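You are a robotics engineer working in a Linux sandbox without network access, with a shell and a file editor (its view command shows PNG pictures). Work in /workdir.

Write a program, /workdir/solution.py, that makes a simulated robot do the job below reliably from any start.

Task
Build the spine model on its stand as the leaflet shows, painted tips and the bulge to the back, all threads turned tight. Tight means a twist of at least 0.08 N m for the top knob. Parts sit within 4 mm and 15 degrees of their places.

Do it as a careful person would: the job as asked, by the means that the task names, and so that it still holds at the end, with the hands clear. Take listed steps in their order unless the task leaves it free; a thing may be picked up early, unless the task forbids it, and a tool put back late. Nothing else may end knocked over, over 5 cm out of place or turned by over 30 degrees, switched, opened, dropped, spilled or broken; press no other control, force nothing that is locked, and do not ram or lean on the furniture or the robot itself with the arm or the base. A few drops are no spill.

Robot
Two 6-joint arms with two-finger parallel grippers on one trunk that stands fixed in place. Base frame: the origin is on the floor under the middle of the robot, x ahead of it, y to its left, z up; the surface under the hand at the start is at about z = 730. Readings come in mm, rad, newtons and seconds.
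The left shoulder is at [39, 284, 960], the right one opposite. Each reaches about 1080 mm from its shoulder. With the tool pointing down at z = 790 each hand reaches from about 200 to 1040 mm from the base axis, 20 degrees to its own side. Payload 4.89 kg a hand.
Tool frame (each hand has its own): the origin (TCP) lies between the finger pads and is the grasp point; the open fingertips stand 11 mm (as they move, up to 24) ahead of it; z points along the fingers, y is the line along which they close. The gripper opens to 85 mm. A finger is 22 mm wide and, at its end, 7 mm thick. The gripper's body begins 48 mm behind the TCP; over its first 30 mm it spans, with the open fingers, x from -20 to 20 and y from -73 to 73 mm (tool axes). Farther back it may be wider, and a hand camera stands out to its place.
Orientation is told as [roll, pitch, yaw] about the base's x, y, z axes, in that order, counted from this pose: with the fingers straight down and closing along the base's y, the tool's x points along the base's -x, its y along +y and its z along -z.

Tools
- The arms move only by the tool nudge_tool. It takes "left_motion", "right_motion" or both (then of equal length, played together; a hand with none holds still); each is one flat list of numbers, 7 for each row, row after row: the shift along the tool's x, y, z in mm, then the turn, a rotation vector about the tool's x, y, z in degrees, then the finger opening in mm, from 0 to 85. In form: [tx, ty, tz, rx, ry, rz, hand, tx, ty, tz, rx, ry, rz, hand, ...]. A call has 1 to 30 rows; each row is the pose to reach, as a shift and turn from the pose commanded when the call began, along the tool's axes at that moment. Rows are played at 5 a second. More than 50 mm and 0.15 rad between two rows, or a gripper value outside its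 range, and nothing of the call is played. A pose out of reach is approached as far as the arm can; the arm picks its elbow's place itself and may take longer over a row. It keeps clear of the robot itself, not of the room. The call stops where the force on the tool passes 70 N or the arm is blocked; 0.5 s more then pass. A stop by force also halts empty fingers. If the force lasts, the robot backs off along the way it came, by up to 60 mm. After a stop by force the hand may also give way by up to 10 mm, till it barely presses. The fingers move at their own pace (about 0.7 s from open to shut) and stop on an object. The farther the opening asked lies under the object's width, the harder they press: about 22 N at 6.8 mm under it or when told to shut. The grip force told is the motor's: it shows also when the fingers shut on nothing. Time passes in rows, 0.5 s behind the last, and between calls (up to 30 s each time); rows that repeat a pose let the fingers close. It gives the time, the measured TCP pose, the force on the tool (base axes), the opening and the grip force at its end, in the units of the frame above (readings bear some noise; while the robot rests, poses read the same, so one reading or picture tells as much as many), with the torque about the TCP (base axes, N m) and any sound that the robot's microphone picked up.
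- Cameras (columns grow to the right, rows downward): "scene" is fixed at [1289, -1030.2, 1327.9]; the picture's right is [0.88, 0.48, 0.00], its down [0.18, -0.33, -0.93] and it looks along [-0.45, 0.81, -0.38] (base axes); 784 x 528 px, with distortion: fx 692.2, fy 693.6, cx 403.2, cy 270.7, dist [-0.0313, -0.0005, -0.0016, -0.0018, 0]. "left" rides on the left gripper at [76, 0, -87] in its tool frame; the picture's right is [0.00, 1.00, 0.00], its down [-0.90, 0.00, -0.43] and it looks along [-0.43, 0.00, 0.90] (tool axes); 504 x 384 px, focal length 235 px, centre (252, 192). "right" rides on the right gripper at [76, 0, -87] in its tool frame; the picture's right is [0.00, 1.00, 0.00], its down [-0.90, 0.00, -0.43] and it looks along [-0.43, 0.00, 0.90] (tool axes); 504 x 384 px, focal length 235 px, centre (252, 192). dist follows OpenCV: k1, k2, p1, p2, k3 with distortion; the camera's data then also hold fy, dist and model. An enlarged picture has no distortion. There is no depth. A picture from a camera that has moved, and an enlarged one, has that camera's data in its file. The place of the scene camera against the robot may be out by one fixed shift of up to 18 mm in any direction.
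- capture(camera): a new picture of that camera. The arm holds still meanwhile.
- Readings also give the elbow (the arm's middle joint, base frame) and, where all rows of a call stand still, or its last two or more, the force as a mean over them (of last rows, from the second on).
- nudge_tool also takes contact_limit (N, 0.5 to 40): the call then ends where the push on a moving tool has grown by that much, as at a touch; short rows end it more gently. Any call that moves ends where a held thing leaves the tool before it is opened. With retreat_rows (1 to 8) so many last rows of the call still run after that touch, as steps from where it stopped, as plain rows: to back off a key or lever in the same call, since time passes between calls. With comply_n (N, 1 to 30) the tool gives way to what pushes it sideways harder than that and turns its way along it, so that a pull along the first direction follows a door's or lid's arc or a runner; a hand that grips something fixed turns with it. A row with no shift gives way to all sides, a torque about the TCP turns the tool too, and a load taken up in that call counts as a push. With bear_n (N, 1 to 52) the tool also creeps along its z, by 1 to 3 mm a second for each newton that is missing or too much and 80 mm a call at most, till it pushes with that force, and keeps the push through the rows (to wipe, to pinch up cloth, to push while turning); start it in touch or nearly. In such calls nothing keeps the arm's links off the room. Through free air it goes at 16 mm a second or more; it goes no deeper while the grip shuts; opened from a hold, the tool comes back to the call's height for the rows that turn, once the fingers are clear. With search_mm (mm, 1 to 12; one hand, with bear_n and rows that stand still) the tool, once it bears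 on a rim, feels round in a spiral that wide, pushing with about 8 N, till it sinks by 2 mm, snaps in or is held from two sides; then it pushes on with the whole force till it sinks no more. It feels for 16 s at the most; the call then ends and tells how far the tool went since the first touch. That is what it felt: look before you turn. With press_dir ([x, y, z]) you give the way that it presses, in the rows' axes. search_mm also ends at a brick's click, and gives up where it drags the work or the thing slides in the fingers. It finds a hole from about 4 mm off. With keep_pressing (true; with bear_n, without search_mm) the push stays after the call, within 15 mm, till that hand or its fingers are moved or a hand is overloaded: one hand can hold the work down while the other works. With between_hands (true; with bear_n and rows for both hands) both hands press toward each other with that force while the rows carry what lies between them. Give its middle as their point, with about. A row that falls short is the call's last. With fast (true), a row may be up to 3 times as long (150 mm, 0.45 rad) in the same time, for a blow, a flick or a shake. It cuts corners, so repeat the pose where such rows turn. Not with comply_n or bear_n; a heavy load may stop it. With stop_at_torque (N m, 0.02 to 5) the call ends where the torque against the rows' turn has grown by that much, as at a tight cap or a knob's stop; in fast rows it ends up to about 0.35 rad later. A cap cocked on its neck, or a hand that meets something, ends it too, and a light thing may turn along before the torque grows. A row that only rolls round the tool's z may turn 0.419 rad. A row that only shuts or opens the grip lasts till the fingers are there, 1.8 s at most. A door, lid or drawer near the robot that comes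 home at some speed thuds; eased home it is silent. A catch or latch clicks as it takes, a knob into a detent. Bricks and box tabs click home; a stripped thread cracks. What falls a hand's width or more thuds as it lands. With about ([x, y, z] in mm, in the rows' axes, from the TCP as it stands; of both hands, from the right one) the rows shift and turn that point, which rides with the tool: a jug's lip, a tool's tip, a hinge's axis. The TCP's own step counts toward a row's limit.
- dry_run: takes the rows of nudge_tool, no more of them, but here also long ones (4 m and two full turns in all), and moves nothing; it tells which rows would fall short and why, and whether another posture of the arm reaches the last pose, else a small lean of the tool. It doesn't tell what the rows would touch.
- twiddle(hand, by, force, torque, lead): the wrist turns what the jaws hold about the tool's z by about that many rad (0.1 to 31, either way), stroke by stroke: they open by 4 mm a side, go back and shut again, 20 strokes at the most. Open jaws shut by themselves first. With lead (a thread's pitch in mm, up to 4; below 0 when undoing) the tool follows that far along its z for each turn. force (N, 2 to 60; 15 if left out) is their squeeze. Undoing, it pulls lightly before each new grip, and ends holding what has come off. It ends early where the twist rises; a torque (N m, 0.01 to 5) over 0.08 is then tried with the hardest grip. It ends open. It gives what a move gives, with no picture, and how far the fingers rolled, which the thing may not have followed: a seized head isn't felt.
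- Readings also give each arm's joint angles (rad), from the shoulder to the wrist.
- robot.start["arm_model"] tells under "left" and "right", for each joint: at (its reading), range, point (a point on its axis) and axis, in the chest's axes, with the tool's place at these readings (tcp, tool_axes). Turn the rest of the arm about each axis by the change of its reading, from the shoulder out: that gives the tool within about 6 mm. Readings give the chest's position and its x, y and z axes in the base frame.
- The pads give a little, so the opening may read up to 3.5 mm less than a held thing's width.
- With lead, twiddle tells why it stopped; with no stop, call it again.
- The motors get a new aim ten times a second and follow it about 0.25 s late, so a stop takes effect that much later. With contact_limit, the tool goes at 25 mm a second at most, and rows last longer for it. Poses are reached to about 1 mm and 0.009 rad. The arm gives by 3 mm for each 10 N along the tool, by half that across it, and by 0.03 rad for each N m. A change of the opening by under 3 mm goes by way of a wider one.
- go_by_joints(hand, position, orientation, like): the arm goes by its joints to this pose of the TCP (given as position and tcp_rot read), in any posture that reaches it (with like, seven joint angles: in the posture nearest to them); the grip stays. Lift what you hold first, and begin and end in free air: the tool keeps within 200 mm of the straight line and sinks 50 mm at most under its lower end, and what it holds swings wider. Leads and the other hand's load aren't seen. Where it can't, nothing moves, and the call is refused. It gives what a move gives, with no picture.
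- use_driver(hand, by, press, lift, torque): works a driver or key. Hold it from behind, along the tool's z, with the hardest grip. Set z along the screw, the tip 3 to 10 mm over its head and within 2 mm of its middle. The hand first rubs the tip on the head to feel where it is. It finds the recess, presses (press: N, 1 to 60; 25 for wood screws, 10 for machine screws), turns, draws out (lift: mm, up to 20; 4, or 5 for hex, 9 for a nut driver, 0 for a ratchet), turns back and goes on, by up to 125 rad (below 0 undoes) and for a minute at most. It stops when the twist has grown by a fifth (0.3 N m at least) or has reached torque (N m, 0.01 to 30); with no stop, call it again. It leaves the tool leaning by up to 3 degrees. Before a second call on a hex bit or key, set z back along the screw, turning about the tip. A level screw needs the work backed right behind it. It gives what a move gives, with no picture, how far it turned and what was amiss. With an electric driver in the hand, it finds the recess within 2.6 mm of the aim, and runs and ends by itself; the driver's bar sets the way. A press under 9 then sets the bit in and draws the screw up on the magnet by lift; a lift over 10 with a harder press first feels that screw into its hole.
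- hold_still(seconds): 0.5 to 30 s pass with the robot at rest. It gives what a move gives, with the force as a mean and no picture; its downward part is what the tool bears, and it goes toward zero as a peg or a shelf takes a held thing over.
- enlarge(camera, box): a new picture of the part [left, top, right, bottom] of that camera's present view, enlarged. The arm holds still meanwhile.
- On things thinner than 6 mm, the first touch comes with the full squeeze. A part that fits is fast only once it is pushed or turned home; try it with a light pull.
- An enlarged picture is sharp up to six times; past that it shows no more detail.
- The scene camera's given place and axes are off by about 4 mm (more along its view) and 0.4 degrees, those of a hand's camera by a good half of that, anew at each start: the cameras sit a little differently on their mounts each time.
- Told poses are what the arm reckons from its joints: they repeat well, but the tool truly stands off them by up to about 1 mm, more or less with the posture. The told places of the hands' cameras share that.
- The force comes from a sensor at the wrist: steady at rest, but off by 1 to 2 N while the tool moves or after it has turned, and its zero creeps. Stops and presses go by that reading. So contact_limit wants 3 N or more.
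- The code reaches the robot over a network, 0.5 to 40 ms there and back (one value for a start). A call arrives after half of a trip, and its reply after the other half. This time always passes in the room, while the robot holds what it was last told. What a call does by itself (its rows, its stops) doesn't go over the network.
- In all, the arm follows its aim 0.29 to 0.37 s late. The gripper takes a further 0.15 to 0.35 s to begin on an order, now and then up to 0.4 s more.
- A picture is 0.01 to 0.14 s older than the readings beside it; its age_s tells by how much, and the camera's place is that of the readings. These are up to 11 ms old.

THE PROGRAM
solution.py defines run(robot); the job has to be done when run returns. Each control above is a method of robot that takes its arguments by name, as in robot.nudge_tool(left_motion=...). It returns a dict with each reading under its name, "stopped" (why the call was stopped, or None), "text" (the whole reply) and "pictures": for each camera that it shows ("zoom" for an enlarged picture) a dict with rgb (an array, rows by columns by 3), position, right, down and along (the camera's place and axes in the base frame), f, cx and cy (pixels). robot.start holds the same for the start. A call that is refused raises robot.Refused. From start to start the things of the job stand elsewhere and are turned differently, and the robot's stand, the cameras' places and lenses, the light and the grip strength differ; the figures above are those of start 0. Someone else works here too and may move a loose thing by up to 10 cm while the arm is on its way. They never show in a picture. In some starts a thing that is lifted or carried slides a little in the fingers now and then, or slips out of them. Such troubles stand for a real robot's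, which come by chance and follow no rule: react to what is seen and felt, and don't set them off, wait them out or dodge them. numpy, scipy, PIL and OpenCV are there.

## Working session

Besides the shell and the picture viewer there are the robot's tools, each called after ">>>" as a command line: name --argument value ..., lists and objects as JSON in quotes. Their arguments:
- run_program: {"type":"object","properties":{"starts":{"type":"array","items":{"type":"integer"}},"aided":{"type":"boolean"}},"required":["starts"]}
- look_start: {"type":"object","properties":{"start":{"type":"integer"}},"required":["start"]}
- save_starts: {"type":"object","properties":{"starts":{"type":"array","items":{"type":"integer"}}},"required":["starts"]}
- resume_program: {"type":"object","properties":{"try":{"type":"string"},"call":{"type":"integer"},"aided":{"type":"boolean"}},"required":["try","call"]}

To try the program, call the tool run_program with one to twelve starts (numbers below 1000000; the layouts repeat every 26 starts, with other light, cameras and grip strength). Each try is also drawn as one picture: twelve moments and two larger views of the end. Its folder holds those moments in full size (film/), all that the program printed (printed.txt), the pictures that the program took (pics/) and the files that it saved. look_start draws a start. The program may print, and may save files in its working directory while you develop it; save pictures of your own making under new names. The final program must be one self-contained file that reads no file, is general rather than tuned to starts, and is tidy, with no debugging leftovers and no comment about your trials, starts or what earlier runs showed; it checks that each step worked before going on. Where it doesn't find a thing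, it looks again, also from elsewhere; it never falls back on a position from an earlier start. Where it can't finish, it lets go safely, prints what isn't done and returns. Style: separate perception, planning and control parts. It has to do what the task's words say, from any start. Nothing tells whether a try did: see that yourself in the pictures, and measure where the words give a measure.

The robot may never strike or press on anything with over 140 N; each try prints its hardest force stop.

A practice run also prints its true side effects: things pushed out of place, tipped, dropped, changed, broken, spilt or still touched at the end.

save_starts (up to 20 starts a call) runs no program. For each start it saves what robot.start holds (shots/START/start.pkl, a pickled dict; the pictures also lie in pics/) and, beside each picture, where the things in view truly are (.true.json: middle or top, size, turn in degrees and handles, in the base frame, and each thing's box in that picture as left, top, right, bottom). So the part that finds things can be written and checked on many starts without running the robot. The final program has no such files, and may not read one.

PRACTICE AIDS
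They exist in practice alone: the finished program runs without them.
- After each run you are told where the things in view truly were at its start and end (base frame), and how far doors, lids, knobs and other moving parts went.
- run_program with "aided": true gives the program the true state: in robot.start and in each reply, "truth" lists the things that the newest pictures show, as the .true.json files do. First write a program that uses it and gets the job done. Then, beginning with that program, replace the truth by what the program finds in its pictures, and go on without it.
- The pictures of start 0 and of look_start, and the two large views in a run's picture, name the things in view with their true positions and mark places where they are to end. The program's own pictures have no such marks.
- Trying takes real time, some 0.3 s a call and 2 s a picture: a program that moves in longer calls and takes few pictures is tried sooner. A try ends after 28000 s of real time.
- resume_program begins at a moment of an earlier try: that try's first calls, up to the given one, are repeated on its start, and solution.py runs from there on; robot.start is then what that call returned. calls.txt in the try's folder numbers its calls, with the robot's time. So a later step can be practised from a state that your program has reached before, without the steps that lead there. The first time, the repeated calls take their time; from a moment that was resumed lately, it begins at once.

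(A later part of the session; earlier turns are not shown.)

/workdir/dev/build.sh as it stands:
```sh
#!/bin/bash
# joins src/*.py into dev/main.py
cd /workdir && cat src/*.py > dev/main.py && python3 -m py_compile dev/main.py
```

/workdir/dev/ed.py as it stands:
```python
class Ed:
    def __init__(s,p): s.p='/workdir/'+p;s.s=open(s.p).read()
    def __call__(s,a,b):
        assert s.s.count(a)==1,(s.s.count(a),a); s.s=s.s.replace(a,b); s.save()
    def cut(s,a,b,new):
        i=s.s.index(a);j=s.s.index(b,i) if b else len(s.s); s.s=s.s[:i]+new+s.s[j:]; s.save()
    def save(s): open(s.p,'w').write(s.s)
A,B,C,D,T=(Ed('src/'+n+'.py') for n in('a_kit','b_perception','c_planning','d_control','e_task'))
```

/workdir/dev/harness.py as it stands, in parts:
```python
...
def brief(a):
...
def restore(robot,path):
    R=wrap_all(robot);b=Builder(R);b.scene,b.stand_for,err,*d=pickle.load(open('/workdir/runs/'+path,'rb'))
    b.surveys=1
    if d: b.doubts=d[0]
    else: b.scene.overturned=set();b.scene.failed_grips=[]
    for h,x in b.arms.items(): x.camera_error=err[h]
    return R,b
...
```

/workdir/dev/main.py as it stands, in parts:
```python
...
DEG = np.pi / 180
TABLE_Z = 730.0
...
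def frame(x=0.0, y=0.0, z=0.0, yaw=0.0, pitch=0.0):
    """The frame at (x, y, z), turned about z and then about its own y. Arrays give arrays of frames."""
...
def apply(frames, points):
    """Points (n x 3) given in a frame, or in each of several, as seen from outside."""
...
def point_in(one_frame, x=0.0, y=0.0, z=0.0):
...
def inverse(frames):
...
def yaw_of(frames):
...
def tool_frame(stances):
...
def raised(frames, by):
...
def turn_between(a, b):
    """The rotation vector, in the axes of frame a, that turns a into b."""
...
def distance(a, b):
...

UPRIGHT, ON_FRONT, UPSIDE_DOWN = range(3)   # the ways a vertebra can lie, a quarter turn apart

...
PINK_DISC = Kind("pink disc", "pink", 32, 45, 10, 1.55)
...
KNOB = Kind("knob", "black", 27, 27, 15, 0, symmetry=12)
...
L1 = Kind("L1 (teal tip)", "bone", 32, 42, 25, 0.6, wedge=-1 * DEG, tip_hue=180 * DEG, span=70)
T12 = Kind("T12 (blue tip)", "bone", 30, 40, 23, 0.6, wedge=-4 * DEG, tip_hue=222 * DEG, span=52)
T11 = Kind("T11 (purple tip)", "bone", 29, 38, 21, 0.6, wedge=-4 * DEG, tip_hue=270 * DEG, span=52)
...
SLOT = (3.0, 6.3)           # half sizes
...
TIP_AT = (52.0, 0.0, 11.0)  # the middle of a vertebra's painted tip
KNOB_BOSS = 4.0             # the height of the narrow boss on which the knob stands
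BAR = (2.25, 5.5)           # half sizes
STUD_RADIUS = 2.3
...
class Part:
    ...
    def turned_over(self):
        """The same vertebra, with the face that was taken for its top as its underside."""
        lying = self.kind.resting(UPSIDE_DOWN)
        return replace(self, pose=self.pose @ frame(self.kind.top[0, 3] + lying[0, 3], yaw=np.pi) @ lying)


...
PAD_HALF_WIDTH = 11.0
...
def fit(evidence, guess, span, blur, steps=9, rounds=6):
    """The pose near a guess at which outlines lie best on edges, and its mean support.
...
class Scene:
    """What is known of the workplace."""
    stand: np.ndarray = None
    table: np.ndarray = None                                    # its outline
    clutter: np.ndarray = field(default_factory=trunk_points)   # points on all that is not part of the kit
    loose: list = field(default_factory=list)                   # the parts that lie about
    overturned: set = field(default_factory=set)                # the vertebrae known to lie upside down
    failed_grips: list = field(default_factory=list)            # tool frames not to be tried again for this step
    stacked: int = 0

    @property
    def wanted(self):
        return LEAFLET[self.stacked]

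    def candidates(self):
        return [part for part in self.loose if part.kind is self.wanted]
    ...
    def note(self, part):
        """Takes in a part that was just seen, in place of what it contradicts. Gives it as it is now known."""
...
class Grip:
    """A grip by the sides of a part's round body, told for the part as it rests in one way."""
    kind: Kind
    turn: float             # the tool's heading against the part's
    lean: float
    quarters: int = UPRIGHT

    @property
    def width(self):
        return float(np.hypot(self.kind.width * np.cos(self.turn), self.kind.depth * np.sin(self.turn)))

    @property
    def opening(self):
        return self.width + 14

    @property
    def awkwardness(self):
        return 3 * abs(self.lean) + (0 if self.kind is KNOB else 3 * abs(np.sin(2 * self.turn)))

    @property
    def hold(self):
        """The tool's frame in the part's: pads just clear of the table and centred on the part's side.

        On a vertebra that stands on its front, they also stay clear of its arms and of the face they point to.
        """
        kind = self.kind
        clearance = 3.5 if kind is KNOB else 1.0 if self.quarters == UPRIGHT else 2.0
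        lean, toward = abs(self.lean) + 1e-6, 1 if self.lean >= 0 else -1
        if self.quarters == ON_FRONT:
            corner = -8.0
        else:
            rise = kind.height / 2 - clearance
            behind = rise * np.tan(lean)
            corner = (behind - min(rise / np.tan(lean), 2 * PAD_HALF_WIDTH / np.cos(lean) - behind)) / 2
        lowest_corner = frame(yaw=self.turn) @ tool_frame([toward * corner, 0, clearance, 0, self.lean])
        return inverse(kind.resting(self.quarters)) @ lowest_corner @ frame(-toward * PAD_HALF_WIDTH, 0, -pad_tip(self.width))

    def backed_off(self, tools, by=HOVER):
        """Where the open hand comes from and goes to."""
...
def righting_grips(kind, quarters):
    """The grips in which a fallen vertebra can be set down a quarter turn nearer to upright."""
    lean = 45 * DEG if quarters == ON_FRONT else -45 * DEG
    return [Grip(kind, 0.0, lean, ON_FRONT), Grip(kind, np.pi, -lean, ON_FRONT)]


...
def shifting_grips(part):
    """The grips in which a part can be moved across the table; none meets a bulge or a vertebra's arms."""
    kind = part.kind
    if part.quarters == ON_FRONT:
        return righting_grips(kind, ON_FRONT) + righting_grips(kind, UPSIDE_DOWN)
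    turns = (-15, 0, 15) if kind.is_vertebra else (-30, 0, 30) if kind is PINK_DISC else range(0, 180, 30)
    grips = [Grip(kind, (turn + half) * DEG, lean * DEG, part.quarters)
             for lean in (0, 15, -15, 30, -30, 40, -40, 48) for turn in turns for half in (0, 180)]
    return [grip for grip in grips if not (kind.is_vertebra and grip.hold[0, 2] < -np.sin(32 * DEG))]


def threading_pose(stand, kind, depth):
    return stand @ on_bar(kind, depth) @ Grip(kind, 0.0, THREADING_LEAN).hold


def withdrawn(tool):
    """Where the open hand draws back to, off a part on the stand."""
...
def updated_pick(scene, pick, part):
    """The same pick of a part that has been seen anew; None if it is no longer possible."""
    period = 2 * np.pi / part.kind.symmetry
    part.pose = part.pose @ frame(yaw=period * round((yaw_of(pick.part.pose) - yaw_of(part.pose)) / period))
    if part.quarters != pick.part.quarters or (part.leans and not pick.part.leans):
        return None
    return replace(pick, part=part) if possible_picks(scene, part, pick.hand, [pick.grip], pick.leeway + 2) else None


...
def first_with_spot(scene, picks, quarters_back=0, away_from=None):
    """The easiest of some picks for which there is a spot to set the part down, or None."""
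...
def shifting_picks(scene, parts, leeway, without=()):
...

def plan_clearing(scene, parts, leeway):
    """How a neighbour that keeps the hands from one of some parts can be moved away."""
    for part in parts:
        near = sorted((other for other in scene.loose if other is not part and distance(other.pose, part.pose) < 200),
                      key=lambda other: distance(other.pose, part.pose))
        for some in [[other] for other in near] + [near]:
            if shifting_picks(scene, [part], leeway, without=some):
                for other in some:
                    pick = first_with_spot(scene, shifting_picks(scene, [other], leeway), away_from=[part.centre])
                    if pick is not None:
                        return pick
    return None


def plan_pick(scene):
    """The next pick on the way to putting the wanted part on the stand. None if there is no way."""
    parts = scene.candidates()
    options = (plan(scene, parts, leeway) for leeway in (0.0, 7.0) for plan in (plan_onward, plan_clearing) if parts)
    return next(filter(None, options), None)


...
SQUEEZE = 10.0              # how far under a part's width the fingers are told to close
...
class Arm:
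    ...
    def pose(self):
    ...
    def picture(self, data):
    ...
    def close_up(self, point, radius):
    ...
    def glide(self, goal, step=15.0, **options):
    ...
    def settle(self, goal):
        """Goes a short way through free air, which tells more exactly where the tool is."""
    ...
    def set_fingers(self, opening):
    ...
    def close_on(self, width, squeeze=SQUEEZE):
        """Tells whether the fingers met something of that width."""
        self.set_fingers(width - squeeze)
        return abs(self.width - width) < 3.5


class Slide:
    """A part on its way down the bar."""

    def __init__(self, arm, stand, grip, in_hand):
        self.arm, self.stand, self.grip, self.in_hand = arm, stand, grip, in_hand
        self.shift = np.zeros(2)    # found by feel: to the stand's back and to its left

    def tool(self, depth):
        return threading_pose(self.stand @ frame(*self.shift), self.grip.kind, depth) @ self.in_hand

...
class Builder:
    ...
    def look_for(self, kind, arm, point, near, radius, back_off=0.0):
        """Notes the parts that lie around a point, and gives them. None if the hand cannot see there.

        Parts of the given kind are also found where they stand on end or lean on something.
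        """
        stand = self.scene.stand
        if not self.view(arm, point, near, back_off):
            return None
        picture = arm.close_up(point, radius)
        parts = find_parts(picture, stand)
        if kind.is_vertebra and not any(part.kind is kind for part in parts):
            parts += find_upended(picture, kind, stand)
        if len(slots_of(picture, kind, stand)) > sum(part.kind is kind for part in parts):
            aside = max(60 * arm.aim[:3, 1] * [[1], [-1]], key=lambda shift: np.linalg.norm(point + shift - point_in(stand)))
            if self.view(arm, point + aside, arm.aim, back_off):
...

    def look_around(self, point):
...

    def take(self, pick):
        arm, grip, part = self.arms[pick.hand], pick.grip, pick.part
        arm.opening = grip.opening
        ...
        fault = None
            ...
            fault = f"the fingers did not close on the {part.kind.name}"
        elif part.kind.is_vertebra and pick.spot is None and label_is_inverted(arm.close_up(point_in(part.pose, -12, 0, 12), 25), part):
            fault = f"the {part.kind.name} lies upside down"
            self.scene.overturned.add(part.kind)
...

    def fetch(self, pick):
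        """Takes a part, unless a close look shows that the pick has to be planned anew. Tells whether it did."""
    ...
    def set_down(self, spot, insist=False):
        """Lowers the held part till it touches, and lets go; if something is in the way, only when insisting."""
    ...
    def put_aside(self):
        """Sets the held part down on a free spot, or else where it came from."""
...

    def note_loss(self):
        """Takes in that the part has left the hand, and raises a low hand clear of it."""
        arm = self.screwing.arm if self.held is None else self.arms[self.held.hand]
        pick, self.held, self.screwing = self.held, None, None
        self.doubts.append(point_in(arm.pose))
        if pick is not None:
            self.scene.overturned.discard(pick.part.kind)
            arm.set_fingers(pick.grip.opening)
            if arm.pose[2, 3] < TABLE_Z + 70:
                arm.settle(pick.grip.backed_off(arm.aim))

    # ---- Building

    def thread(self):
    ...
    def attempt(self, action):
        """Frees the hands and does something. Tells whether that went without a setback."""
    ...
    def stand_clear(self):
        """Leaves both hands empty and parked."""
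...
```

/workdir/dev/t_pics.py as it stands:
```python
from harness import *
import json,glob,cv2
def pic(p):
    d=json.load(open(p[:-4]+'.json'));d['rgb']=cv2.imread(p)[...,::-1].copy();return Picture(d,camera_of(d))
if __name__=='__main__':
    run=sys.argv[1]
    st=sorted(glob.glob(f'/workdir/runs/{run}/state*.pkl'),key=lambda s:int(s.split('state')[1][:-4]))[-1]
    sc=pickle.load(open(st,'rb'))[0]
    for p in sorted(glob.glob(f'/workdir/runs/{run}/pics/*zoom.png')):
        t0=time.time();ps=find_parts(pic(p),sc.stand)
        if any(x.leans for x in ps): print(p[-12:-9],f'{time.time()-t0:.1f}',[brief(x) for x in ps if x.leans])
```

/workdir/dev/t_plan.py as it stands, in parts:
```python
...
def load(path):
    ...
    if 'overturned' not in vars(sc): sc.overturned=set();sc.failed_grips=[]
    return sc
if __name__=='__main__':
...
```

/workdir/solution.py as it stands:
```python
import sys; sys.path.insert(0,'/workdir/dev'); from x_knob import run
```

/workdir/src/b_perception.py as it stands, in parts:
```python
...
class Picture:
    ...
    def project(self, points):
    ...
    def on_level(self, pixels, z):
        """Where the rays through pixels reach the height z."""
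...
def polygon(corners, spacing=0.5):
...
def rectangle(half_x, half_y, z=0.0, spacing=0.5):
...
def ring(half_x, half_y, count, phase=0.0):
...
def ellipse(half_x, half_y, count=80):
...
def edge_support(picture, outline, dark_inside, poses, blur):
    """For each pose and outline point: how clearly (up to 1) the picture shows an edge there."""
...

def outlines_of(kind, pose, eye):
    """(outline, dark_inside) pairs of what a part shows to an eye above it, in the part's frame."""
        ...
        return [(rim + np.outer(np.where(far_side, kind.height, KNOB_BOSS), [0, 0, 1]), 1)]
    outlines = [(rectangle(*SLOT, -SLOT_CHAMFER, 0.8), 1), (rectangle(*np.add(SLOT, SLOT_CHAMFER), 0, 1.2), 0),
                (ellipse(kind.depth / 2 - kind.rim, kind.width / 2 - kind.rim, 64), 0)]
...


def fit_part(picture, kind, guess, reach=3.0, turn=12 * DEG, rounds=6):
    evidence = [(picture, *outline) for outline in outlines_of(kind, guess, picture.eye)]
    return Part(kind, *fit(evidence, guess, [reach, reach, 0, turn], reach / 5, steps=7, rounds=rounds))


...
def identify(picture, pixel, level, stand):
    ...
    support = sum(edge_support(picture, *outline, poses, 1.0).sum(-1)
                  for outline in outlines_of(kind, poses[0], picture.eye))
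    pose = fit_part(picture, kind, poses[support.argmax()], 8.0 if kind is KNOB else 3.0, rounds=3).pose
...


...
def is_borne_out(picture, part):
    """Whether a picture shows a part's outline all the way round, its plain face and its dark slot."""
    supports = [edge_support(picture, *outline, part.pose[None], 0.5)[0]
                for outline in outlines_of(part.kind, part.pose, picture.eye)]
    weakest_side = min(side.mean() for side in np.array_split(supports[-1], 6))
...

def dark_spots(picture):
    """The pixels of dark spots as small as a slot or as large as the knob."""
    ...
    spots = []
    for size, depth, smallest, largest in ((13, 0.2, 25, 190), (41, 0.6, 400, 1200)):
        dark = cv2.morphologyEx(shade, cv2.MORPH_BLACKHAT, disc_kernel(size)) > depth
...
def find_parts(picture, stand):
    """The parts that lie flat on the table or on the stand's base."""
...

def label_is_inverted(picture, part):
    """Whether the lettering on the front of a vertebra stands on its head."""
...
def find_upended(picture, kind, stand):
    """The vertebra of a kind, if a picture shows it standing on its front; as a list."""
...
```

View /workdir/view/m.png

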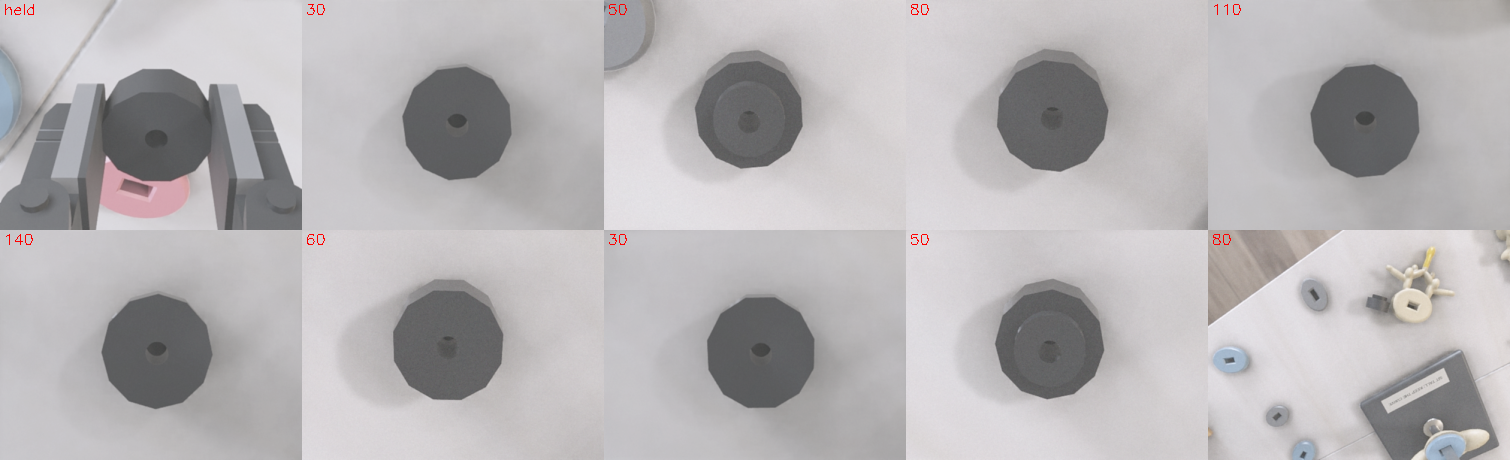

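```bash
cd /workdir/dev && cat > /tmp/e4.py <<'E'
from ed import *
A("# the ways a vertebra can lie, a quarter turn apart","# the ways a part can lie, a quarter turn apart")
A("KNOB_BOSS = 4.0             # the height of the narrow boss on which the knob stands\n","BOSS_WIDTH, BOSS_HEIGHT = 18.0, 4.0     # the narrow foot on which the knob stands\n")
A("The same vertebra, with the face","The same part, with the face")
B.cut("def outlines_of(","    outlines = [(rectangle(*SLOT",'''def knob_outline(picture, pose):
    """The silhouette of the knob and its boss in a picture, in the knob's frame."""
    half_side, hulls = np.pi / KNOB.symmetry, []
    for width, heights in ((KNOB.width, (BOSS_HEIGHT, KNOB.height)), (BOSS_WIDTH, (0, BOSS_HEIGHT))):
        rim = ring(width / 2, width / 2, KNOB.symmetry, half_side) / np.cos(half_side)
        corners = np.concatenate([rim + [0, 0, z] for z in heights])
        pixels = picture.project(apply(pose, corners)).astype(np.float32)
        outermost = cv2.convexHull(pixels, returnPoints=False)[:, 0]
        hulls.append((polygon(corners[outermost], 0.8), pixels[outermost]))
    return np.concatenate([
        outline[:, [cv2.pointPolygonTest(other, tuple(pixel), False) < 0 for pixel in picture.project(apply(pose, outline[0]))]]
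        for (outline, _), (_, other) in zip(hulls, hulls[::-1])], 1)


def outlines_of(picture, kind, pose):
    """(outline, dark_inside) pairs of what a part shows from above, in the part's frame."""
    if kind is KNOB:
        return [(knob_outline(picture, pose), 1)]
''')
B("outlines_of(kind, guess, picture.eye)","outlines_of(picture, kind, guess)")
B("outlines_of(kind, poses[0], picture.eye)","outlines_of(picture, kind, poses[0])")
B("outlines_of(part.kind, part.pose, picture.eye)","outlines_of(picture, part.kind, part.pose)")
B("(41, 0.6, 400, 1200)","(41, 0.6, 250, 1200)")
B('''def label_is_inverted(''','''def find_rolled_knob(picture):
    """The knob, if a picture shows it lying on its side on the table; as a list."""
    resting, found = KNOB.resting(ON_FRONT), []

    def fitted(footing, reach, rounds):
        outline = apply(resting, knob_outline(picture, footing @ resting))
        return fit([(picture, outline, 1)], footing, [reach, reach, 0, 4 * reach * DEG], reach / 5, steps=5, rounds=rounds)

    for pixel in dark_spots(picture):
        x, y, _ = picture.on_level(pixel, TABLE_Z + KNOB.width / 2)
        trials = [fitted(frame(x, y, TABLE_Z, yaw * DEG), 4.0, 2) for yaw in range(0, 360, 30)]
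        footing, support = fitted(max(trials, key=lambda trial: trial[1])[0], 1.5, 4)
        found.append(Part(KNOB, footing @ resting, support))
    return sorted((part for part in found if is_borne_out(picture, part)), key=lambda part: part.score)[-1:]


def label_is_inverted(''')
C("            corner = -8.0\n","            corner = min(-8.0, kind.height / 2 - 2 - 2 * PAD_HALF_WIDTH * np.cos(lean))\n")
C("clearance = 3.5 if kind is KNOB else 1.0 if self.quarters == UPRIGHT else 2.0","clearance = 2.0 if self.quarters != UPRIGHT else 3.5 if kind is KNOB else 1.0")
C("On a vertebra that stands on its front, they also stay clear of its arms and of the face they point to.","On a part that stands on its front, they also stay clear of any arms and of the face they point to.")
C("The grips in which a fallen vertebra can","The grips in which a fallen part can")
C("""    period = 2 * np.pi / part.kind.symmetry
    part.pose = part.pose @ frame(yaw=period * round((yaw_of(pick.part.pose) - yaw_of(part.pose)) / period))
""","""    alike = part.pose @ frame(yaw=np.arange(part.kind.symmetry) * 2 * np.pi / part.kind.symmetry)
    part.pose = min(alike, key=lambda pose: np.linalg.norm(turn_between(pose, pick.part.pose)))
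""")
C("# the vertebrae known to lie upside down\n","# the kinds known to lie upside down\n    fallen: set = field(default_factory=set)                    # and those that have slipped out of a hand\n")
T("""        if kind.is_vertebra and not any(part.kind is kind for part in parts):
            parts += find_upended(picture, kind, stand)
""","""        if not any(part.kind is kind for part in parts):
            parts += find_on_end(picture, kind, stand)
""")
B.s+='''

def find_on_end(picture, kind, stand):
    return find_rolled_knob(picture) if kind is KNOB else find_upended(picture, kind, stand) if kind.is_vertebra else []
''';B.save()
T("""        elif part.kind.is_vertebra and pick.spot is None and label_is_inverted(arm.close_up(point_in(part.pose, -12, 0, 12), 25), part):
""","""        elif pick.spot is None and self.is_upside_down(pick):
""")
T('''    def take(self, pick):
''','''    def is_upside_down(self, pick):
        """Tells this of a part that has just been gripped: of a vertebra by its label, of the knob by its boss."""
        arm, part = self.arms[pick.hand], pick.part
        if part.kind is KNOB and KNOB in self.scene.fallen:
            return abs(arm.gauge_at(raised(pick.tool, 9.5), pick.grip.opening) - BOSS_WIDTH) < 3
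        return part.kind.is_vertebra and label_is_inverted(arm.close_up(point_in(part.pose, -12, 0, 12), 25), part)

    def take(self, pick):
''')
T("""            self.scene.overturned.discard(pick.part.kind)
            arm.set""","""            self.scene.overturned.discard(pick.part.kind)
            arm.set""")
T.cut("    def note_loss(self):","    # ---- Building",'''    def note_loss(self):
        """Takes in that the part has left the hand, and raises a low hand clear of it."""
        arm, kind = (self.screwing.arm, KNOB) if self.held is None else (self.arms[self.held.hand], self.held.part.kind)
        pick, self.held, self.screwing = self.held, None, None
        self.doubts.append(point_in(arm.pose))
        self.scene.overturned.discard(kind)
        self.scene.fallen.add(kind)
        if pick is not None:
            arm.set_fingers(pick.grip.opening)
            if arm.pose[2, 3] < TABLE_Z + 70:
                arm.settle(pick.grip.backed_off(arm.aim))

''')
D('''        return abs(self.width - width) < 3.5
''','''        return abs(self.width - width) < 3.5

    def gauge_at(self, tool, clear):
        """Lets go, feels how wide the thing is at another frame close by, and grips it as before."""
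        former, widths = (self.aim, self.opening), []
        for goal, opening in ((tool, SQUEEZE), former):
            self.set_fingers(clear)
            self.glide(goal, 3.0)
            self.set_fingers(opening)
            widths.append(self.width)
        return widths[0]
''')
E
PYTHONPATH=. python3 /tmp/e4.py; bash build.sh
sed -i "s/    b.surveys=1/    b.surveys=1;b.scene.__dict__.setdefault('fallen',set())/" harness.py
cat > t_x.py <<'E'
from t_pics import *
out=pickle.load(open('/workdir/runs/021_start1/knob.pkl','rb'))
sc=pickle.load(open('/workdir/runs/019_start1/state119.pkl','rb'))[0]
for h,p in out[1:]:
    t0=time.time();r=find_rolled_knob(p);ks=[x for x in find_parts(p,sc.stand) if x.kind is KNOB]
    print(h,[brief(x) for x in ks],[(brief(x),x.pose[:3,2]) for x in r],round(time.time()-t0,1))
    if h==50:
        print([ (r,round(float(edge_support(p,ellipse(r,r)+[0,0,15],0,fit([(p,ellipse(r,r)+[0,0,15],0)],ks[0].pose,[2,2],0.2)[0][None],0.1).mean()),3)) for r in np.arange(8,10,0.25)])
E
python3 t_x.py
```

```text
30 ['knob [676.6 -99.1 730. ] 21 0.65'] [] 0.4
50 ['knob [ 666.9 -135.1  730. ] 28 0.39'] [] 0.4
[(np.float64(8.0), 0.171), (np.float64(8.25), 0.175), (np.float64(8.5), 0.199), (np.float64(8.75), 0.188), (np.float64(9.0), 0.253), (np.float64(9.25), 0.257), (np.float64(9.5), 0.247), (np.float64(9.75), 0.23)]
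80 ['knob [ 690.  -106.2  730. ] 8 0.59'] [] 0.4
110 ['knob [669.4 -93.6 730. ] 21 0.63'] [] 0.4
140 ['knob [ 676.4 -104.6  730. ] -1 0.65'] [] 0.4
60 ['knob [ 676.  -105.1  730. ] -0 0.61'] [] 0.4
30 ['knob [ 674.8 -104.7  730. ] 0 0.63'] [] 0.4
50 ['knob [ 681.  -142.5  730. ] 6 0.43'] [] 0.4
[(np.float64(8.0), 0.18), (np.float64(8.25), 0.187), (np.float64(8.5), 0.202), (np.float64(8.75), 0.179), (np.float64(9.0), 0.259), (np.float64(9.25), 0.236), (np.float64(9.5), 0.231), (np.float64(9.75), 0.193)]
80 [] [('knob [615.  -94.7 743.5] -179 0.60', array([1.  , 0.02, 0.  ]))] 4.2
```

```bash
cd /workdir/dev && cat > /tmp/e5.py <<'E'
from ed import *
B.cut("def knob_outline(","def outlines_of(",'''def knob_outline(picture, pose):
    """The silhouette of the knob and its boss, drawn on the level of its middle, in the knob's frame."""
    half_side, level, hulls = np.pi / KNOB.symmetry, point_in(pose @ KNOB.middle)[2], []
    for width, heights in ((KNOB.width, (BOSS_HEIGHT, KNOB.height)), (BOSS_WIDTH, (0, BOSS_HEIGHT))):
        rim = ring(width / 2, width / 2, KNOB.symmetry, half_side) / np.cos(half_side)
        corners = picture.on_level(picture.project(apply(pose @ frame(z=heights), rim).reshape(-1, 3)), level)
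        hulls.append(cv2.convexHull(corners[:, :2].astype(np.float32))[:, 0])
    outlines = [polygon(np.insert(hull, 2, level, 1), 0.8) for hull in hulls]
    showing = [outline[:, [cv2.pointPolygonTest(other, (x, y), False) < 0 for x, y, _ in outline[0]]]
               for outline, other in zip(outlines, hulls[::-1])]
    return apply(inverse(pose), np.concatenate(showing, 1))


''')
E
PYTHONPATH=. python3 /tmp/e5.py; bash build.sh; sed -i '/h==50/,$d' t_x.py; python3 t_x.py; cat t_parts.py | head -50
```

```text
30 ['knob [676.5 -99.1 730. ] -9 0.65'] [] 0.3
50 ['knob [ 666.8 -135.3  730. ] -7 0.43'] [] 0.3
80 ['knob [ 689.9 -106.5  730. ] 6 0.59'] [] 0.3
110 ['knob [669.3 -93.7 730. ] 21 0.63'] [] 0.3
140 ['knob [ 676.3 -104.6  730. ] -1 0.65'] [] 0.3
60 ['knob [ 676.  -105.1  730. ] -2 0.64'] [] 0.3
30 ['knob [ 674.7 -104.7  730. ] 0 0.64'] [] 0.3
50 ['knob [ 680.9 -143.1  730. ] 13 0.46'] [] 0.3
80 [] [('knob [614.8 -94.8 743.5] -179 0.59', array([1.  , 0.02, 0.  ]))] 3.7
from t_perc import *
import main
NAMES={'large disc':BLUE_DISC,'bulging disc':PINK_DISC,'small disc':GREY_DISC,'top knob':KNOB,'red':L5,'orange':L4,'yellow':L3,'green':L2,'teal':L1,'blue':T12,'purple':T11}
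def truth_parts(tr):
    out=[]
    for t in tr:
        k=NAMES.get(t['name']) or (NAMES.get(t['name'].split()[0]) if 'vertebra' in t['name'] else None)
        if k is None: continue
        p=frame(t['centre'][0],t['centre'][1],t['foot_top_z'][0],(t['yaw']+90)*DEG)
        out.append(Part(k,p@frame(x=-22 if k.is_vertebra else -3 if k is PINK_DISC else 0)))
    return out
def crop(pic,spot,r=45,n=150):
    c=pic.project(spot);k=pic.focal*r/np.linalg.norm(spot-pic.eye)
    M=np.array([[2*k/n,0,c[0]-k],[0,2*k/n,c[1]-k]])
    return cv2.warpAffine(pic.rgb,M,(n,n),flags=cv2.INTER_CUBIC|cv2.WARP_INVERSE_MAP)[:,:,::-1].copy()
def sheet(ims,cols,path):
    if not ims: return
    ims=ims+[ims[0]*0]*(-len(ims)%cols)
    cv2.imwrite(path,np.vstack([np.hstack(ims[i:i+cols]) for i in range(0,len(ims),cols)]))
def feats(pic,p):
    su=[edge_support(pic,*o,p.pose[None],.5)[0] for o in outlines_of(p.kind,p.pose,pic.eye)]
    return np.array([s.mean() for s in su]+[min(x.mean() for x in np.array_split(su[-1],6)),min(x.mean() for x in np.array_split(su[0],6))])
if __name__=='__main__':
  bad=[];miss=[];good={}
  for s in map(int,sys.argv[1:]):
    D,P=load(s);T=truth_parts(D['truth']);cnt={t:0 for t in T}
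    for key in P:
        if 'tile' not in key: continue
        pic=P[key];got=set()
        for p in find_parts(pic):
            t=min(T,key=lambda t:distance(t.pose,p.pose))
            ok=distance(t.pose,p.pose)<9 and t.kind is p.kind and (t.kind is KNOB or abs(wrap((yaw_of(t.pose)-yaw_of(p.pose))*t.kind.symmetry))<.4*t.kind.symmetry)
            if ok: got.add(t);cnt[t]+=1;good.setdefault(p.kind.finish,[]).append(feats(pic,p))
            else:
                im=crop(pic,point_in(p.pose@p.kind.top),65 if p.kind.is_vertebra else 40);cv2.putText(im,f'{len(bad)} {p.kind.name[:5]} {p.score:.2f}',(0,12),0,.45,(0,0,255),1);bad.append(im)
                if p.score>.38: print(len(bad)-1,s,key,p.kind.name,p.pose[:2,3],feats(pic,p))
        for t in T:
            if t not in got and pic.shows(apply(t.pose,ring(30,30,8))).all() and (not t.kind.is_vertebra or pic.shows(point_in(t.pose,65))):
                im=crop(pic,point_in(t.pose@t.kind.top),65 if t.kind.is_vertebra else 40);cv2.putText(im,f'{s} {key[0][0]}{key[1]}{key[3]} {t.kind.name[:5]}',(0,12),0,.45,(0,0,255),1);miss.append(im)
    print(s,len(T),sorted(cnt.values()))
  for k,v in good.items(): print(k,len(v),np.min(v,0),np.percentile(v,10,axis=0))
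  print(len(bad),len(miss));sheet(bad[:60],10,'/workdir/view/bad.png');sheet(miss[:60],10,'/workdir/view/miss.png')
```

```bash
cd /workdir/dev && tail -2 ../runs/021_start1/calls.txt; cat > x_flip.py <<'E'
import sys; sys.path.insert(0,'/workdir/dev')
from harness import *
def run(robot):
    R,b=restore(robot,'019_start1/state119.pkl');sc=b.scene
    sc.loose=[p for p in sc.loose if p.kind is not KNOB];b.doubts=[np.array([675,-105,730.])];sc.fallen={KNOB}
    done=[]
    def fin(): done.append(1);print(R.n,'holds upright',b.held.part.kind.name);b.put_aside()
    b.thread=b.start_knob=fin
    for kind,flip in ((KNOB,0),(KNOB,1),(T11,1),(T12,1),(L1,1)):
        Scene.wanted=kind;done.clear();sc.failed_grips=[]
        if flip: p=sc.candidates()[0];sc.overturned.add(kind);sc.note(p)
        try:
            for i in range(12):
                b.attempt(b.advance)
                if done: break
        except DeadEnd as e: print('DEAD',e)
        print(R.n,kind.name,'attempts',i+1)
    b.stand_clear()
E
echo "import sys; sys.path.insert(0,'/workdir/dev'); from x_flip import run" > ../solution.py
```

```text
289 395.8 s enlarge
290 398.1 s enlarge
```

>>> resume_program --try "021_start1" --call 290

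```text
start 1: the program crashed; ended at 1045 s after 356 calls; force stops 0; side effects: none; picture: runs/022_start1/film.png
truly, at the start (base frame, mm): large disc middle [736.0, -260.0, 735.0], turned -67.0 degrees; red marked vertebra middle [616.0, 126.0, 745.0], turned -179.0 degrees; bulging disc middle [902.0, -91.0, 735.0], turned 60.0 degrees; orange marked vertebra middle [461.0, 112.0, 745.0], turned 45.0 degrees; large disc middle [964.0, -224.0, 735.0], turned 156.0 degrees; yellow marked vertebra middle [594.0, -56.0, 744.0], turned 86.0 degrees; large disc middle [851.0, -144.0, 735.0], turned 167.0 degrees; green marked vertebra middle [809.0, 365.0, 744.0], turned -74.0 degrees; large disc middle [729.0, -116.0, 735.0], turned 144.0 degrees; teal marked vertebra middle [730.0, 277.0, 743.0], turned 150.0 degrees; small disc middle [800.0, -191.0, 734.0], turned -35.0 degrees; blue marked vertebra middle [526.0, 39.0, 742.0], turned -49.0 degrees; small disc middle [633.0, -169.0, 734.0], turned -132.0 degrees; purple marked vertebra middle [564.0, 241.0, 741.0], turned 155.0 degrees; small disc middle [951.0, -37.0, 734.0], turned 21.0 degrees; top knob middle [838.0, -73.0, 737.0], turned 125.0 degrees
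truly, at the end (base frame, mm): large disc middle [736.0, -260.0, 735.0], turned -67.0 degrees; red marked vertebra middle [616.0, 126.0, 745.0], turned -179.0 degrees; bulging disc middle [902.0, -91.0, 735.0], turned 60.0 degrees; orange marked vertebra middle [461.0, 112.0, 745.0], turned 45.0 degrees; large disc middle [964.0, -224.0, 735.0], turned 156.0 degrees; yellow marked vertebra middle [593.0, -56.0, 744.0], turned 86.0 degrees; large disc middle [851.0, -144.0, 735.0], turned 167.0 degrees; green marked vertebra middle [809.0, 365.0, 744.0], turned -74.0 degrees; large disc middle [749.0, 19.0, 819.0], turned 135.0 degrees; teal marked vertebra middle [730.0, 277.0, 743.0], turned 150.0 degrees; small disc middle [800.0, -191.0, 734.0], turned -35.0 degrees; blue marked vertebra middle [553.0, 47.0, 742.0], turned -49.0 degrees; small disc middle [701.0, 170.0, 734.0], turned 130.0 degrees; purple marked vertebra middle [603.0, 265.0, 767.0], turned 130.0 degrees; small disc middle [951.0, -37.0, 734.0], turned 21.0 degrees; top knob middle [622.0, -95.0, 743.0], turned -89.0 degrees
line 1340, in plan_pick
    return next(filter(None, options), None)
  File "/workdir/dev/main.py", line 1339, in <genexpr>
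    options = (plan(scene, parts, leeway) for leeway in (0.0, 7.0) for plan in (plan_onward, plan_clearing) if parts)
               ~~~~^^^^^^^^^^^^^^^^^^^^^^
  File "/workdir/dev/main.py", line 1319, in plan_onward
    return first_with_spot(scene, picks, 1) or first_with_spot(scene, shifting_picks(scene, parts, leeway))
           ~~~~~~~~~~~~~~~^^^^^^^^^^^^^^^^^
  File "/workdir/dev/main.py", line 1301, in first_with_spot
    pick.spot = plan_spot(scene, pick, pick.part.quarters - quarters_back, away_from)
                ~~~~~~~~~^^^^^^^^^^^^^^^^^^^^^^^^^^^^^^^^^^^^^^^^^^^^^^^^^^^^^^^^^^^^
  File "/workdir/dev/main.py", line 1275, in plan_spot
    onward = [(hand, grip) for hand in HANDS for grip in onward_grips(kind, quarters, hand, scene)]
                                                         ~~~~~~~~~~~~^^^^^^^^^^^^^^^^^^^^^^^^^^^^^
  File "/workdir/dev/main.py", line 1146, in onward_grips
    return fitting_grips(kind, hand, scene) if quarters == UPRIGHT else righting_grips(kind, quarters)
           ~~~~~~~~~~~~~^^^^^^^^^^^^^^^^^^^
  File "/workdir/dev/main.py", line 1134, in fitting_grips
    if not can_thread(hand, scene):
           ~~~~~~~~~~^^^^^^^^^^^^^
  File "/workdir/dev/main.py", line 1181, in can_thread
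    return slack_at_stand(hand, scene, np.array(tools + [withdrawn(tools[-1])]), spheres).min() > 8
           ~~~~~~~~~~~~~~^^^^^^^^^^^^^^^^^^^^^^^^^^^^^^^^^^^^^^^^^^^^^^^^^^^^^^^^^^^^^^^^
  File "/workdir/dev/main.py", line 1172, in slack_at_stand
    free &= Space(hand, scene.obstacles(), tool_spheres[:0]).is_free(tools, 8)
            ~~~~~~~~~~~~~~~~~~~~~~~~~~~~~~~~~~~~~~~~~~~~~~~~~~~~~~~~^^^^^^^^^^
  File "/workdir/dev/main.py", line 1012, in is_free
    return (self.gaps(tools) >= margin).all(1) if len(tools) else np.zeros(0, bool)
            ~~~~~~~~~^^^^^^^
  File "/workdir/dev/main.py", line 1003, in gaps
    nearest = self.obstacles.query(centres[:, group], distance_upper_bound=radii[group].max() + TRAVEL_MARGIN)[0]
                                                                           ~~~~~~~~~~~~~~~~^^
    return umr_maximum(a, axis, None, out, keepdims, initial, where)
ValueError: zero-size array to reduction operation maximum which has no identity
```

```bash
cd /workdir/dev && python3 -c "
from ed import *
C('radii[group].max() +','radii[group].max(initial=0) +')"; bash build.sh; cd ..; grep -v -E '^ |Traceback' runs/022_start1/printed.txt | head -20; grep -E '^\[|^!!|saw|HEARD' runs/022_start1/log.txt | grep -v -E "look_around" | awk '/saw/{if(!p)next} {p=/inspect/; print}' | cut -c1-190 | head -40; grep -m2 -A5 look_around runs/022_start1/log.txt | cut -c1-330; grep -c knob runs/022_start1/log.txt
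```

```text
175 knob attempts 12
211 Setback: a part slipped out of the right hand.
342 knob attempts 12
ValueError: zero-size array to reduction operation maximum which has no identity
[5 t=400] inspect left grey disc [ 633.2 -169.   730. ] 140 0.49 turn 180 lean 0 -> [700.7 170.  730. ] 40
    saw ['grey disc [ 633.3 -169.   730. ] 138 0.42']
[8 t=412] take left grey disc [ 633.3 -169.   730. ] 138 0.42 turn 180 lean 0 -> [700.7 170.  730. ] 40
[13 t=420] set_down [700.7 170.  730. ] 40
[20 t=434] inspect left T12 (blue tip) [508.7  24.1 730. ] 40 0.58 turn 0 lean 0 -> [510.4   7.1 730. ] 40
    saw ['T12 (blue tip) [509.3  25.1 730. ] 40 0.49']
[23 t=444] take left T12 (blue tip) [509.3  25.1 730. ] 40 0.49 turn 0 lean 0 -> [510.4   7.1 730. ] 40
[28 t=454] set_down [510.4   7.1 730. ] 40
[34 t=463] inspect right T12 (blue tip) [510.4   7.1 730. ] 40 0.00 turn 0 lean 0 -> [510.4   7.1 730. ] 40
    saw ['T12 (blue tip) [509.8   6.6 730. ] 40 0.48']
[38 t=474] take right T12 (blue tip) [509.8   6.6 730. ] 40 0.48 turn 0 lean 0 -> [510.4   7.1 730. ] 40
[43 t=483] set_down [510.4   7.1 730. ] 40
[49 t=493] inspect right T12 (blue tip) [510.4   7.1 730. ] 40 0.00 turn 0 lean 0 -> [510.4   7.1 730. ] 40
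    saw ['T12 (blue tip) [510.3   6.9 730. ] 40 0.48']
[52 t=498] take right T12 (blue tip) [510.3   6.9 730. ] 40 0.48 turn 0 lean 0 -> [510.4   7.1 730. ] 40
[57 t=507] set_down [510.4   7.1 730. ] 40
[63 t=517] inspect right T12 (blue tip) [510.4   7.1 730. ] 40 0.00 turn 0 lean 0 -> [510.4   7.1 730. ] 40
    saw ['T12 (blue tip) [510.    7.4 730. ] 40 0.48']
[66 t=522] take right T12 (blue tip) [510.    7.4 730. ] 40 0.48 turn 0 lean 0 -> [510.4   7.1 730. ] 40
[71 t=531] set_down [510.4   7.1 730. ] 40
[77 t=541] inspect right T12 (blue tip) [510.4   7.1 730. ] 40 0.00 turn 0 lean 0 -> [510.4   7.1 730. ] 40
    saw ['T12 (blue tip) [510.6   7.  730. ] 41 0.48']
[80 t=546] take right T12 (blue tip) [510.6   7.  730. ] 41 0.48 turn 0 lean 0 -> [510.4   7.1 730. ] 40
[85 t=555] set_down [510.4   7.1 730. ] 40
[91 t=565] inspect right T12 (blue tip) [510.4   7.1 730. ] 40 0.00 turn 0 lean 0 -> [510.4   7.1 730. ] 40
    saw ['T12 (blue tip) [510.6   6.3 730. ] 40 0.49']
[94 t=570] take right T12 (blue tip) [510.6   6.3 730. ] 40 0.49 turn 0 lean 0 -> [510.4   7.1 730. ] 40
[99 t=579] set_down [510.4   7.1 730. ] 40
[105 t=589] inspect right T12 (blue tip) [510.4   7.1 730. ] 40 0.00 turn 0 lean 0 -> [510.4   7.1 730. ] 40
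    saw ['T12 (blue tip) [510.2   7.1 730. ] 40 0.48']
[108 t=594] take right T12 (blue tip) [510.2   7.1 730. ] 40 0.48 turn 0 lean 0 -> [510.4   7.1 730. ] 40
[113 t=604] set_down [510.4   7.1 730. ] 40
[119 t=614] inspect right T12 (blue tip) [510.4   7.1 730. ] 40 0.00 turn 0 lean 0 -> [510.4   7.1 730. ] 40
    saw ['T12 (blue tip) [511.    6.9 730. ] 40 0.48']
[122 t=618] take right T12 (blue tip) [511.    6.9 730. ] 40 0.48 turn 0 lean 0 -> [510.4   7.1 730. ] 40
[127 t=628] set_down [510.4   7.1 730. ] 40
[133 t=638] inspect right T12 (blue tip) [510.4   7.1 730. ] 40 0.00 turn 0 lean 0 -> [510.4   7.1 730. ] 40
    saw ['T12 (blue tip) [511.1   6.9 730. ] 42 0.48']
[136 t=643] take right T12 (blue tip) [511.1   6.9 730. ] 42 0.48 turn 0 lean 0 -> [510.4   7.1 730. ] 40
[141 t=652] set_down [510.4   7.1 730. ] 40
[2 t=0] look_around [ 675. -105.  730.]
       3 nudge l 2 {} [701.4, -98.0, 998.0] [-0.1, 0.6, -0.2] [-0.1, -0.02, 0.0] 84.8  
       4 nudge l 1 {} [701.4, -98.0, 998.0] [0.0, 0.4, -0.3] [-0.07, -0.01, -0.01] 84.8  
       5 enlarge l
    saw ['blue disc [ 736.  -259.7  730. ] 23 0.51', 'grey disc [ 799.1 -191.2  730. ] 55 0.50', 'grey disc [ 633.2 -169.   730. ] 140 0.49', 'L3 (yellow tip) [616.2 -57.3 730. ] 178 0.60', 'knob [614.8 -94.6 743.5] -180 0.58']
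[5 t=400] inspect left grey disc [ 633.2 -169.   730. ] 140 0.49 turn 180 lean 0 -> [700.7 170.  730. ] 40
--
[212 t=775] look_around [510.2   7.1 804.3]
       213 nudge r 6 {} [528.3, 26.1, 998.2] [0.0, -0.2, 0.3] [0.02, 0.0, -0.02] 54.3  
       214 nudge r 1 {} [528.3, 26.1, 998.2] [0.1, 0.3, 0.1] [-0.05, 0.01, -0.03] 85.3  
       215 enlarge r
    saw ['L3 (yellow tip) [614.6 -57.6 730. ] 179 0.55', 'T12 (blue tip) [503.5  16.3 730. ] 53 0.58', 'L4 (orange tip) [477.   94.8 730. ] 136 0.57', 'knob [613.4 -95.5 743.5] -177 0.64']
[215 t=778] inspect left T12 (blue tip) [503.5  16.3 730. ] 53 0.58 turn 0 lean 0 -> [510.4   7.1 730. ] 40
2
```

```bash
cd /workdir/dev && cat > /tmp/e6.py <<'E'
from ed import *
C.cut("def plan_clearing(","def plan_pick(",'''def blockers(scene, part, leeway):
    """The fewest neighbours that have to go before a part can be gripped; none if that would not help."""
    near = sorted((other for other in scene.loose if other is not part and distance(other.pose, part.pose) < 200),
                  key=lambda other: -distance(other.pose, part.pose))
    if not shifting_picks(scene, [part], leeway, without=near):
        return []
    for other in list(near):
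        if shifting_picks(scene, [part], leeway, without=[each for each in near if each is not other]):
            near.remove(other)
    return near


def plan_clearing(scene, parts, leeway):
    """How a neighbour that keeps the hands from one of some parts can be moved away."""
    options = (first_with_spot(scene, shifting_picks(scene, [other], leeway), away_from=[part.centre, other.centre])
               for part in parts for other in blockers(scene, part, leeway))
    return next(filter(None, options), None)


''')
C('''    """A grip by the sides of a part's round body, told for the part as it rests in one way."""''','''    """A grip by the sides of a part's round body, or of its tip, told for the part as it rests in one way."""''')
C('''    quarters: int = UPRIGHT

    @property
    def width(self):
        return float(np.hypot(self.kind.width * np.cos(self.turn), self.kind.depth * np.sin(self.turn)))
''','''    quarters: int = UPRIGHT
    by_tip: bool = False

    @property
    def width(self):
        length = self.kind.height if self.quarters == ON_FRONT else self.kind.depth
        return TIP_WIDTH if self.by_tip else float(np.hypot(self.kind.width * np.cos(self.turn), length * np.sin(self.turn)))
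''')
C("return 3 * abs(self.lean) + (0","return 3 * abs(self.lean) + 6 * self.by_tip + (0")
C("        if self.quarters == ON_FRONT:\n            corner =","        if self.quarters == ON_FRONT and self.lean:\n            corner =")
C('''        lowest_corner = frame(yaw=self.turn) @ tool_frame([toward * corner, 0, clearance, 0, self.lean])
        return inverse(kind.resting(self.quarters)) @ lowest_corner''','''        resting = kind.resting(self.quarters)
        place = point_in(resting, TIP_AT[0] + 4)[0] if self.by_tip else 0.0
        lowest_corner = frame(place, yaw=self.turn) @ tool_frame([toward * corner, 0, clearance, 0, self.lean])
        return inverse(resting) @ lowest_corner''')
C.cut("    if part.quarters == ON_FRONT:\n        return righting","def threading_pose",'''    if part.quarters == ON_FRONT:
        by_faces = [Grip(kind, turn * DEG, 0.0, ON_FRONT) for turn in (90, 270) if kind is KNOB]
        return righting_grips(kind, ON_FRONT) + righting_grips(kind, UPSIDE_DOWN) + by_faces
    turns = (-15, 0, 15) if kind.is_vertebra else (-30, 0, 30) if kind is PINK_DISC else range(0, 180, 30)
    grips = [Grip(kind, (turn + half) * DEG, lean * DEG, part.quarters)
             for lean in (0, 15, -15, 30, -30, 40, -40, 48) for turn in turns for half in (0, 180)]
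    if not kind.is_vertebra:
        return grips
    by_tip = [Grip(kind, turn, 0.0, part.quarters, by_tip=True) for turn in (0.0, np.pi)]
    return [grip for grip in grips if grip.hold[0, 2] > -np.sin(32 * DEG)] + by_tip


''')
A("BOSS_WIDTH, BOSS_HEIGHT","TIP_WIDTH = 7.0\nBOSS_WIDTH, BOSS_HEIGHT")
D("self.set_fingers(width - squeeze)","self.set_fingers(max(width - squeeze, 0.0))")
E
PYTHONPATH=. python3 /tmp/e6.py; bash build.sh; sed -i "s/^    return sc$/    sc.__dict__.setdefault('fallen',set());return sc/" t_plan.py; time python3 t_plan.py mess
```

```text
['grey disc [886.2  -1.1 730. ] 56 0.57', 'pink disc [876.3 -41.2 730. ] 58 0.53', 'blue disc [682.2 -41.9 730. ] 36 0.65', 'blue disc [673.  -83.5 730. ] 14 0.56', 'L2 (green tip) [686.5 157.3 730. ] -146 0.62', 'L3 (yellow tip) [617.3 -86.3 757. ] 57 0.63', 'blue disc [828.8 -76.4 730. ] 71 0.52', 'grey disc [839.7 126.1 730. ] 81 0.53', 'L1 (teal tip) [825.   91.8 755. ] 171 0.71', 'T11 (purple tip) [550.7  68.4 730. ] -99 0.62', 'L4 (orange tip) [556.2 135.6 756.9] -109 0.63', 'blue disc [783.9 -81.2 730. ] 84 0.54', 'grey disc [ 723.6 -149.6  730. ] 28 0.53', 'L5 (red tip) [658.   88.6 747.5] -90 0.00']
blue r 270 0 SHIFT q0>0 81 2.8s 0 0 0 | blue r 0 40 0.5s 0 0 1 | L2 ( l 180 -15 SHIFT q0>0 133 1.7s 0 0 0 1 | L5 ( l 0 45 SHIFT q1>0 100 0.4s 0 1 0 | L5 ( r 0 40 0.3s 0 0 0 2 | pink r 0 40 0.2s 1 0 1 | L4 ( l 180 45 SHIFT q2>1 68 0.3s 0 0 0 0 | L4 ( l 180 -45 SHIFT q1>0 44 0.4s 0 0 0 | L4 ( r 0 40 0.3s 0 0 0 1 | blue l 270 15 SHIFT q0>0 210 2.4s 0 0 0 1 | blue l 0 40 0.4s 0 0 1 | L3 ( l 0 -45 SHIFT q2>1 268 0.3s 0 0 0 | L3 ( l 180 -45 SHIFT q1>0 78 0.4s 0 0 0 | L3 ( l 0 40 0.2s 0 0 1 | blue r 240 0 SHIFT q0>0 82 3.3s 0 0 0 1 | blue r 0 40 0.7s 0 0 1 | L2 ( l 0 40 0.3s 0 0 0 1 | blue r 0 40 LEEWAY 2.8s 1 0 0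 1 | L1 ( l 180 0 SHIFT q2>2 183 1.1s 0 1 0 1 | L1 ( l 0 -45 SHIFT q2>1 33 0.3s 0 0 0 | L1 ( l 0 45 SHIFT q1>0 34 0.5s 0 1 0 | L1 ( l 0 40 0.3s 0 0 1 | grey l 0 40 0.6s 0 0 1 | NO PICK T12 (blue tip) [] 0.0s
grey l 270 0 SHIFT q0>0 130 2.3s 2 0 0 | grey r 0 40 0.3s 0 1 0 2 | T11  l 0 40 0.3s 0 0 0 1 | grey r 0 30 SHIFT q0>0 48 1.0s 0 1 0 0 | grey r 0 40 0.3s 0 0 1 | NO PICK knob [] 0.0s

real	0m52.366s
user	0m52.262s
sys	0m0.160s
```

```bash
cd /workdir/dev && python3 - <<'E'
s=open('x_flip.py').read()
s=s.replace("    b.stand_clear()","""    for kind in (L5,L2,T11):
        Scene.wanted=kind
        pk=first_with_spot(sc,[p for p in shifting_picks(sc,sc.candidates(),0) if p.grip.by_tip])
        def f():
            if b.fetch(pk): print(R.n,'tip',kind.name,b.arms[pk.hand].width,brief(pk.spot));b.set_down(pk.spot);b.look_around(pk.spot[:3,3]);print(brief(sc.candidates()[0]))
        if pk: b.attempt(f)
    b.stand_clear()""")
open('x_flip.py','w').write(s)
E
```

```text
(no output)
```

>>> resume_program --try "021_start1" --call 290

```text
start 1: the program crashed; ended at 723 s after 138 calls; force stops 0; side effects: none; picture: runs/023_start1/film.png
truly, at the start (base frame, mm): large disc middle [736.0, -260.0, 735.0], turned -67.0 degrees; red marked vertebra middle [616.0, 126.0, 745.0], turned -179.0 degrees; bulging disc middle [902.0, -91.0, 735.0], turned 60.0 degrees; orange marked vertebra middle [461.0, 112.0, 745.0], turned 45.0 degrees; large disc middle [964.0, -224.0, 735.0], turned 156.0 degrees; yellow marked vertebra middle [594.0, -56.0, 744.0], turned 86.0 degrees; large disc middle [851.0, -144.0, 735.0], turned 167.0 degrees; green marked vertebra middle [809.0, 365.0, 744.0], turned -74.0 degrees; large disc middle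 [729.0, -116.0, 735.0], turned 144.0 degrees; teal marked vertebra middle [730.0, 277.0, 743.0], turned 150.0 degrees; small disc middle [800.0, -191.0, 734.0], turned -35.0 degrees; blue marked vertebra middle [526.0, 39.0, 742.0], turned -49.0 degrees; small disc middle [633.0, -169.0, 734.0], turned -132.0 degrees; purple marked vertebra middle [564.0, 241.0, 741.0], turned 155.0 degrees; small disc middle [951.0, -37.0, 734.0], turned 21.0 degrees; top knob middle [838.0, -73.0, 737.0], turned 125.0 degrees
truly, at the end (base frame, mm): large disc middle [736.0, -260.0, 735.0], turned -67.0 degrees; red marked vertebra middle [616.0, 126.0, 745.0], turned -179.0 degrees; bulging disc middle [902.0, -91.0, 735.0], turned 60.0 degrees; orange marked vertebra middle [461.0, 112.0, 745.0], turned 45.0 degrees; large disc middle [964.0, -224.0, 735.0], turned 156.0 degrees; yellow marked vertebra middle [593.0, -56.0, 744.0], turned 86.0 degrees; large disc middle [851.0, -144.0, 735.0], turned 167.0 degrees; green marked vertebra middle [809.0, 365.0, 744.0], turned -74.0 degrees; large disc middle [749.0, 19.0, 819.0], turned 135.0 degrees; teal marked vertebra middle [730.0, 277.0, 743.0], turned 150.0 degrees; small disc middle [800.0, -191.0, 734.0], turned -35.0 degrees; blue marked vertebra middle [526.0, 39.0, 742.0], turned -49.0 degrees; small disc middle [633.0, -169.0, 734.0], turned -132.0 degrees; purple marked vertebra middle [564.0, 241.0, 741.0], turned 155.0 degrees; small disc middle [951.0, -37.0, 734.0], turned 21.0 degrees; top knob middle [676.0, -77.0, 743.0], turned 170.0 degrees
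138 knob attempts 12
Traceback (most recent call last):
  File "/workdir/dev/x_flip.py", line 11, in run
    if flip: p=sc.candidates()[0];sc.overturned.add(kind);sc.note(p)
               ~~~~~~~~~~~~~~~^^^
IndexError: list index out of range
```

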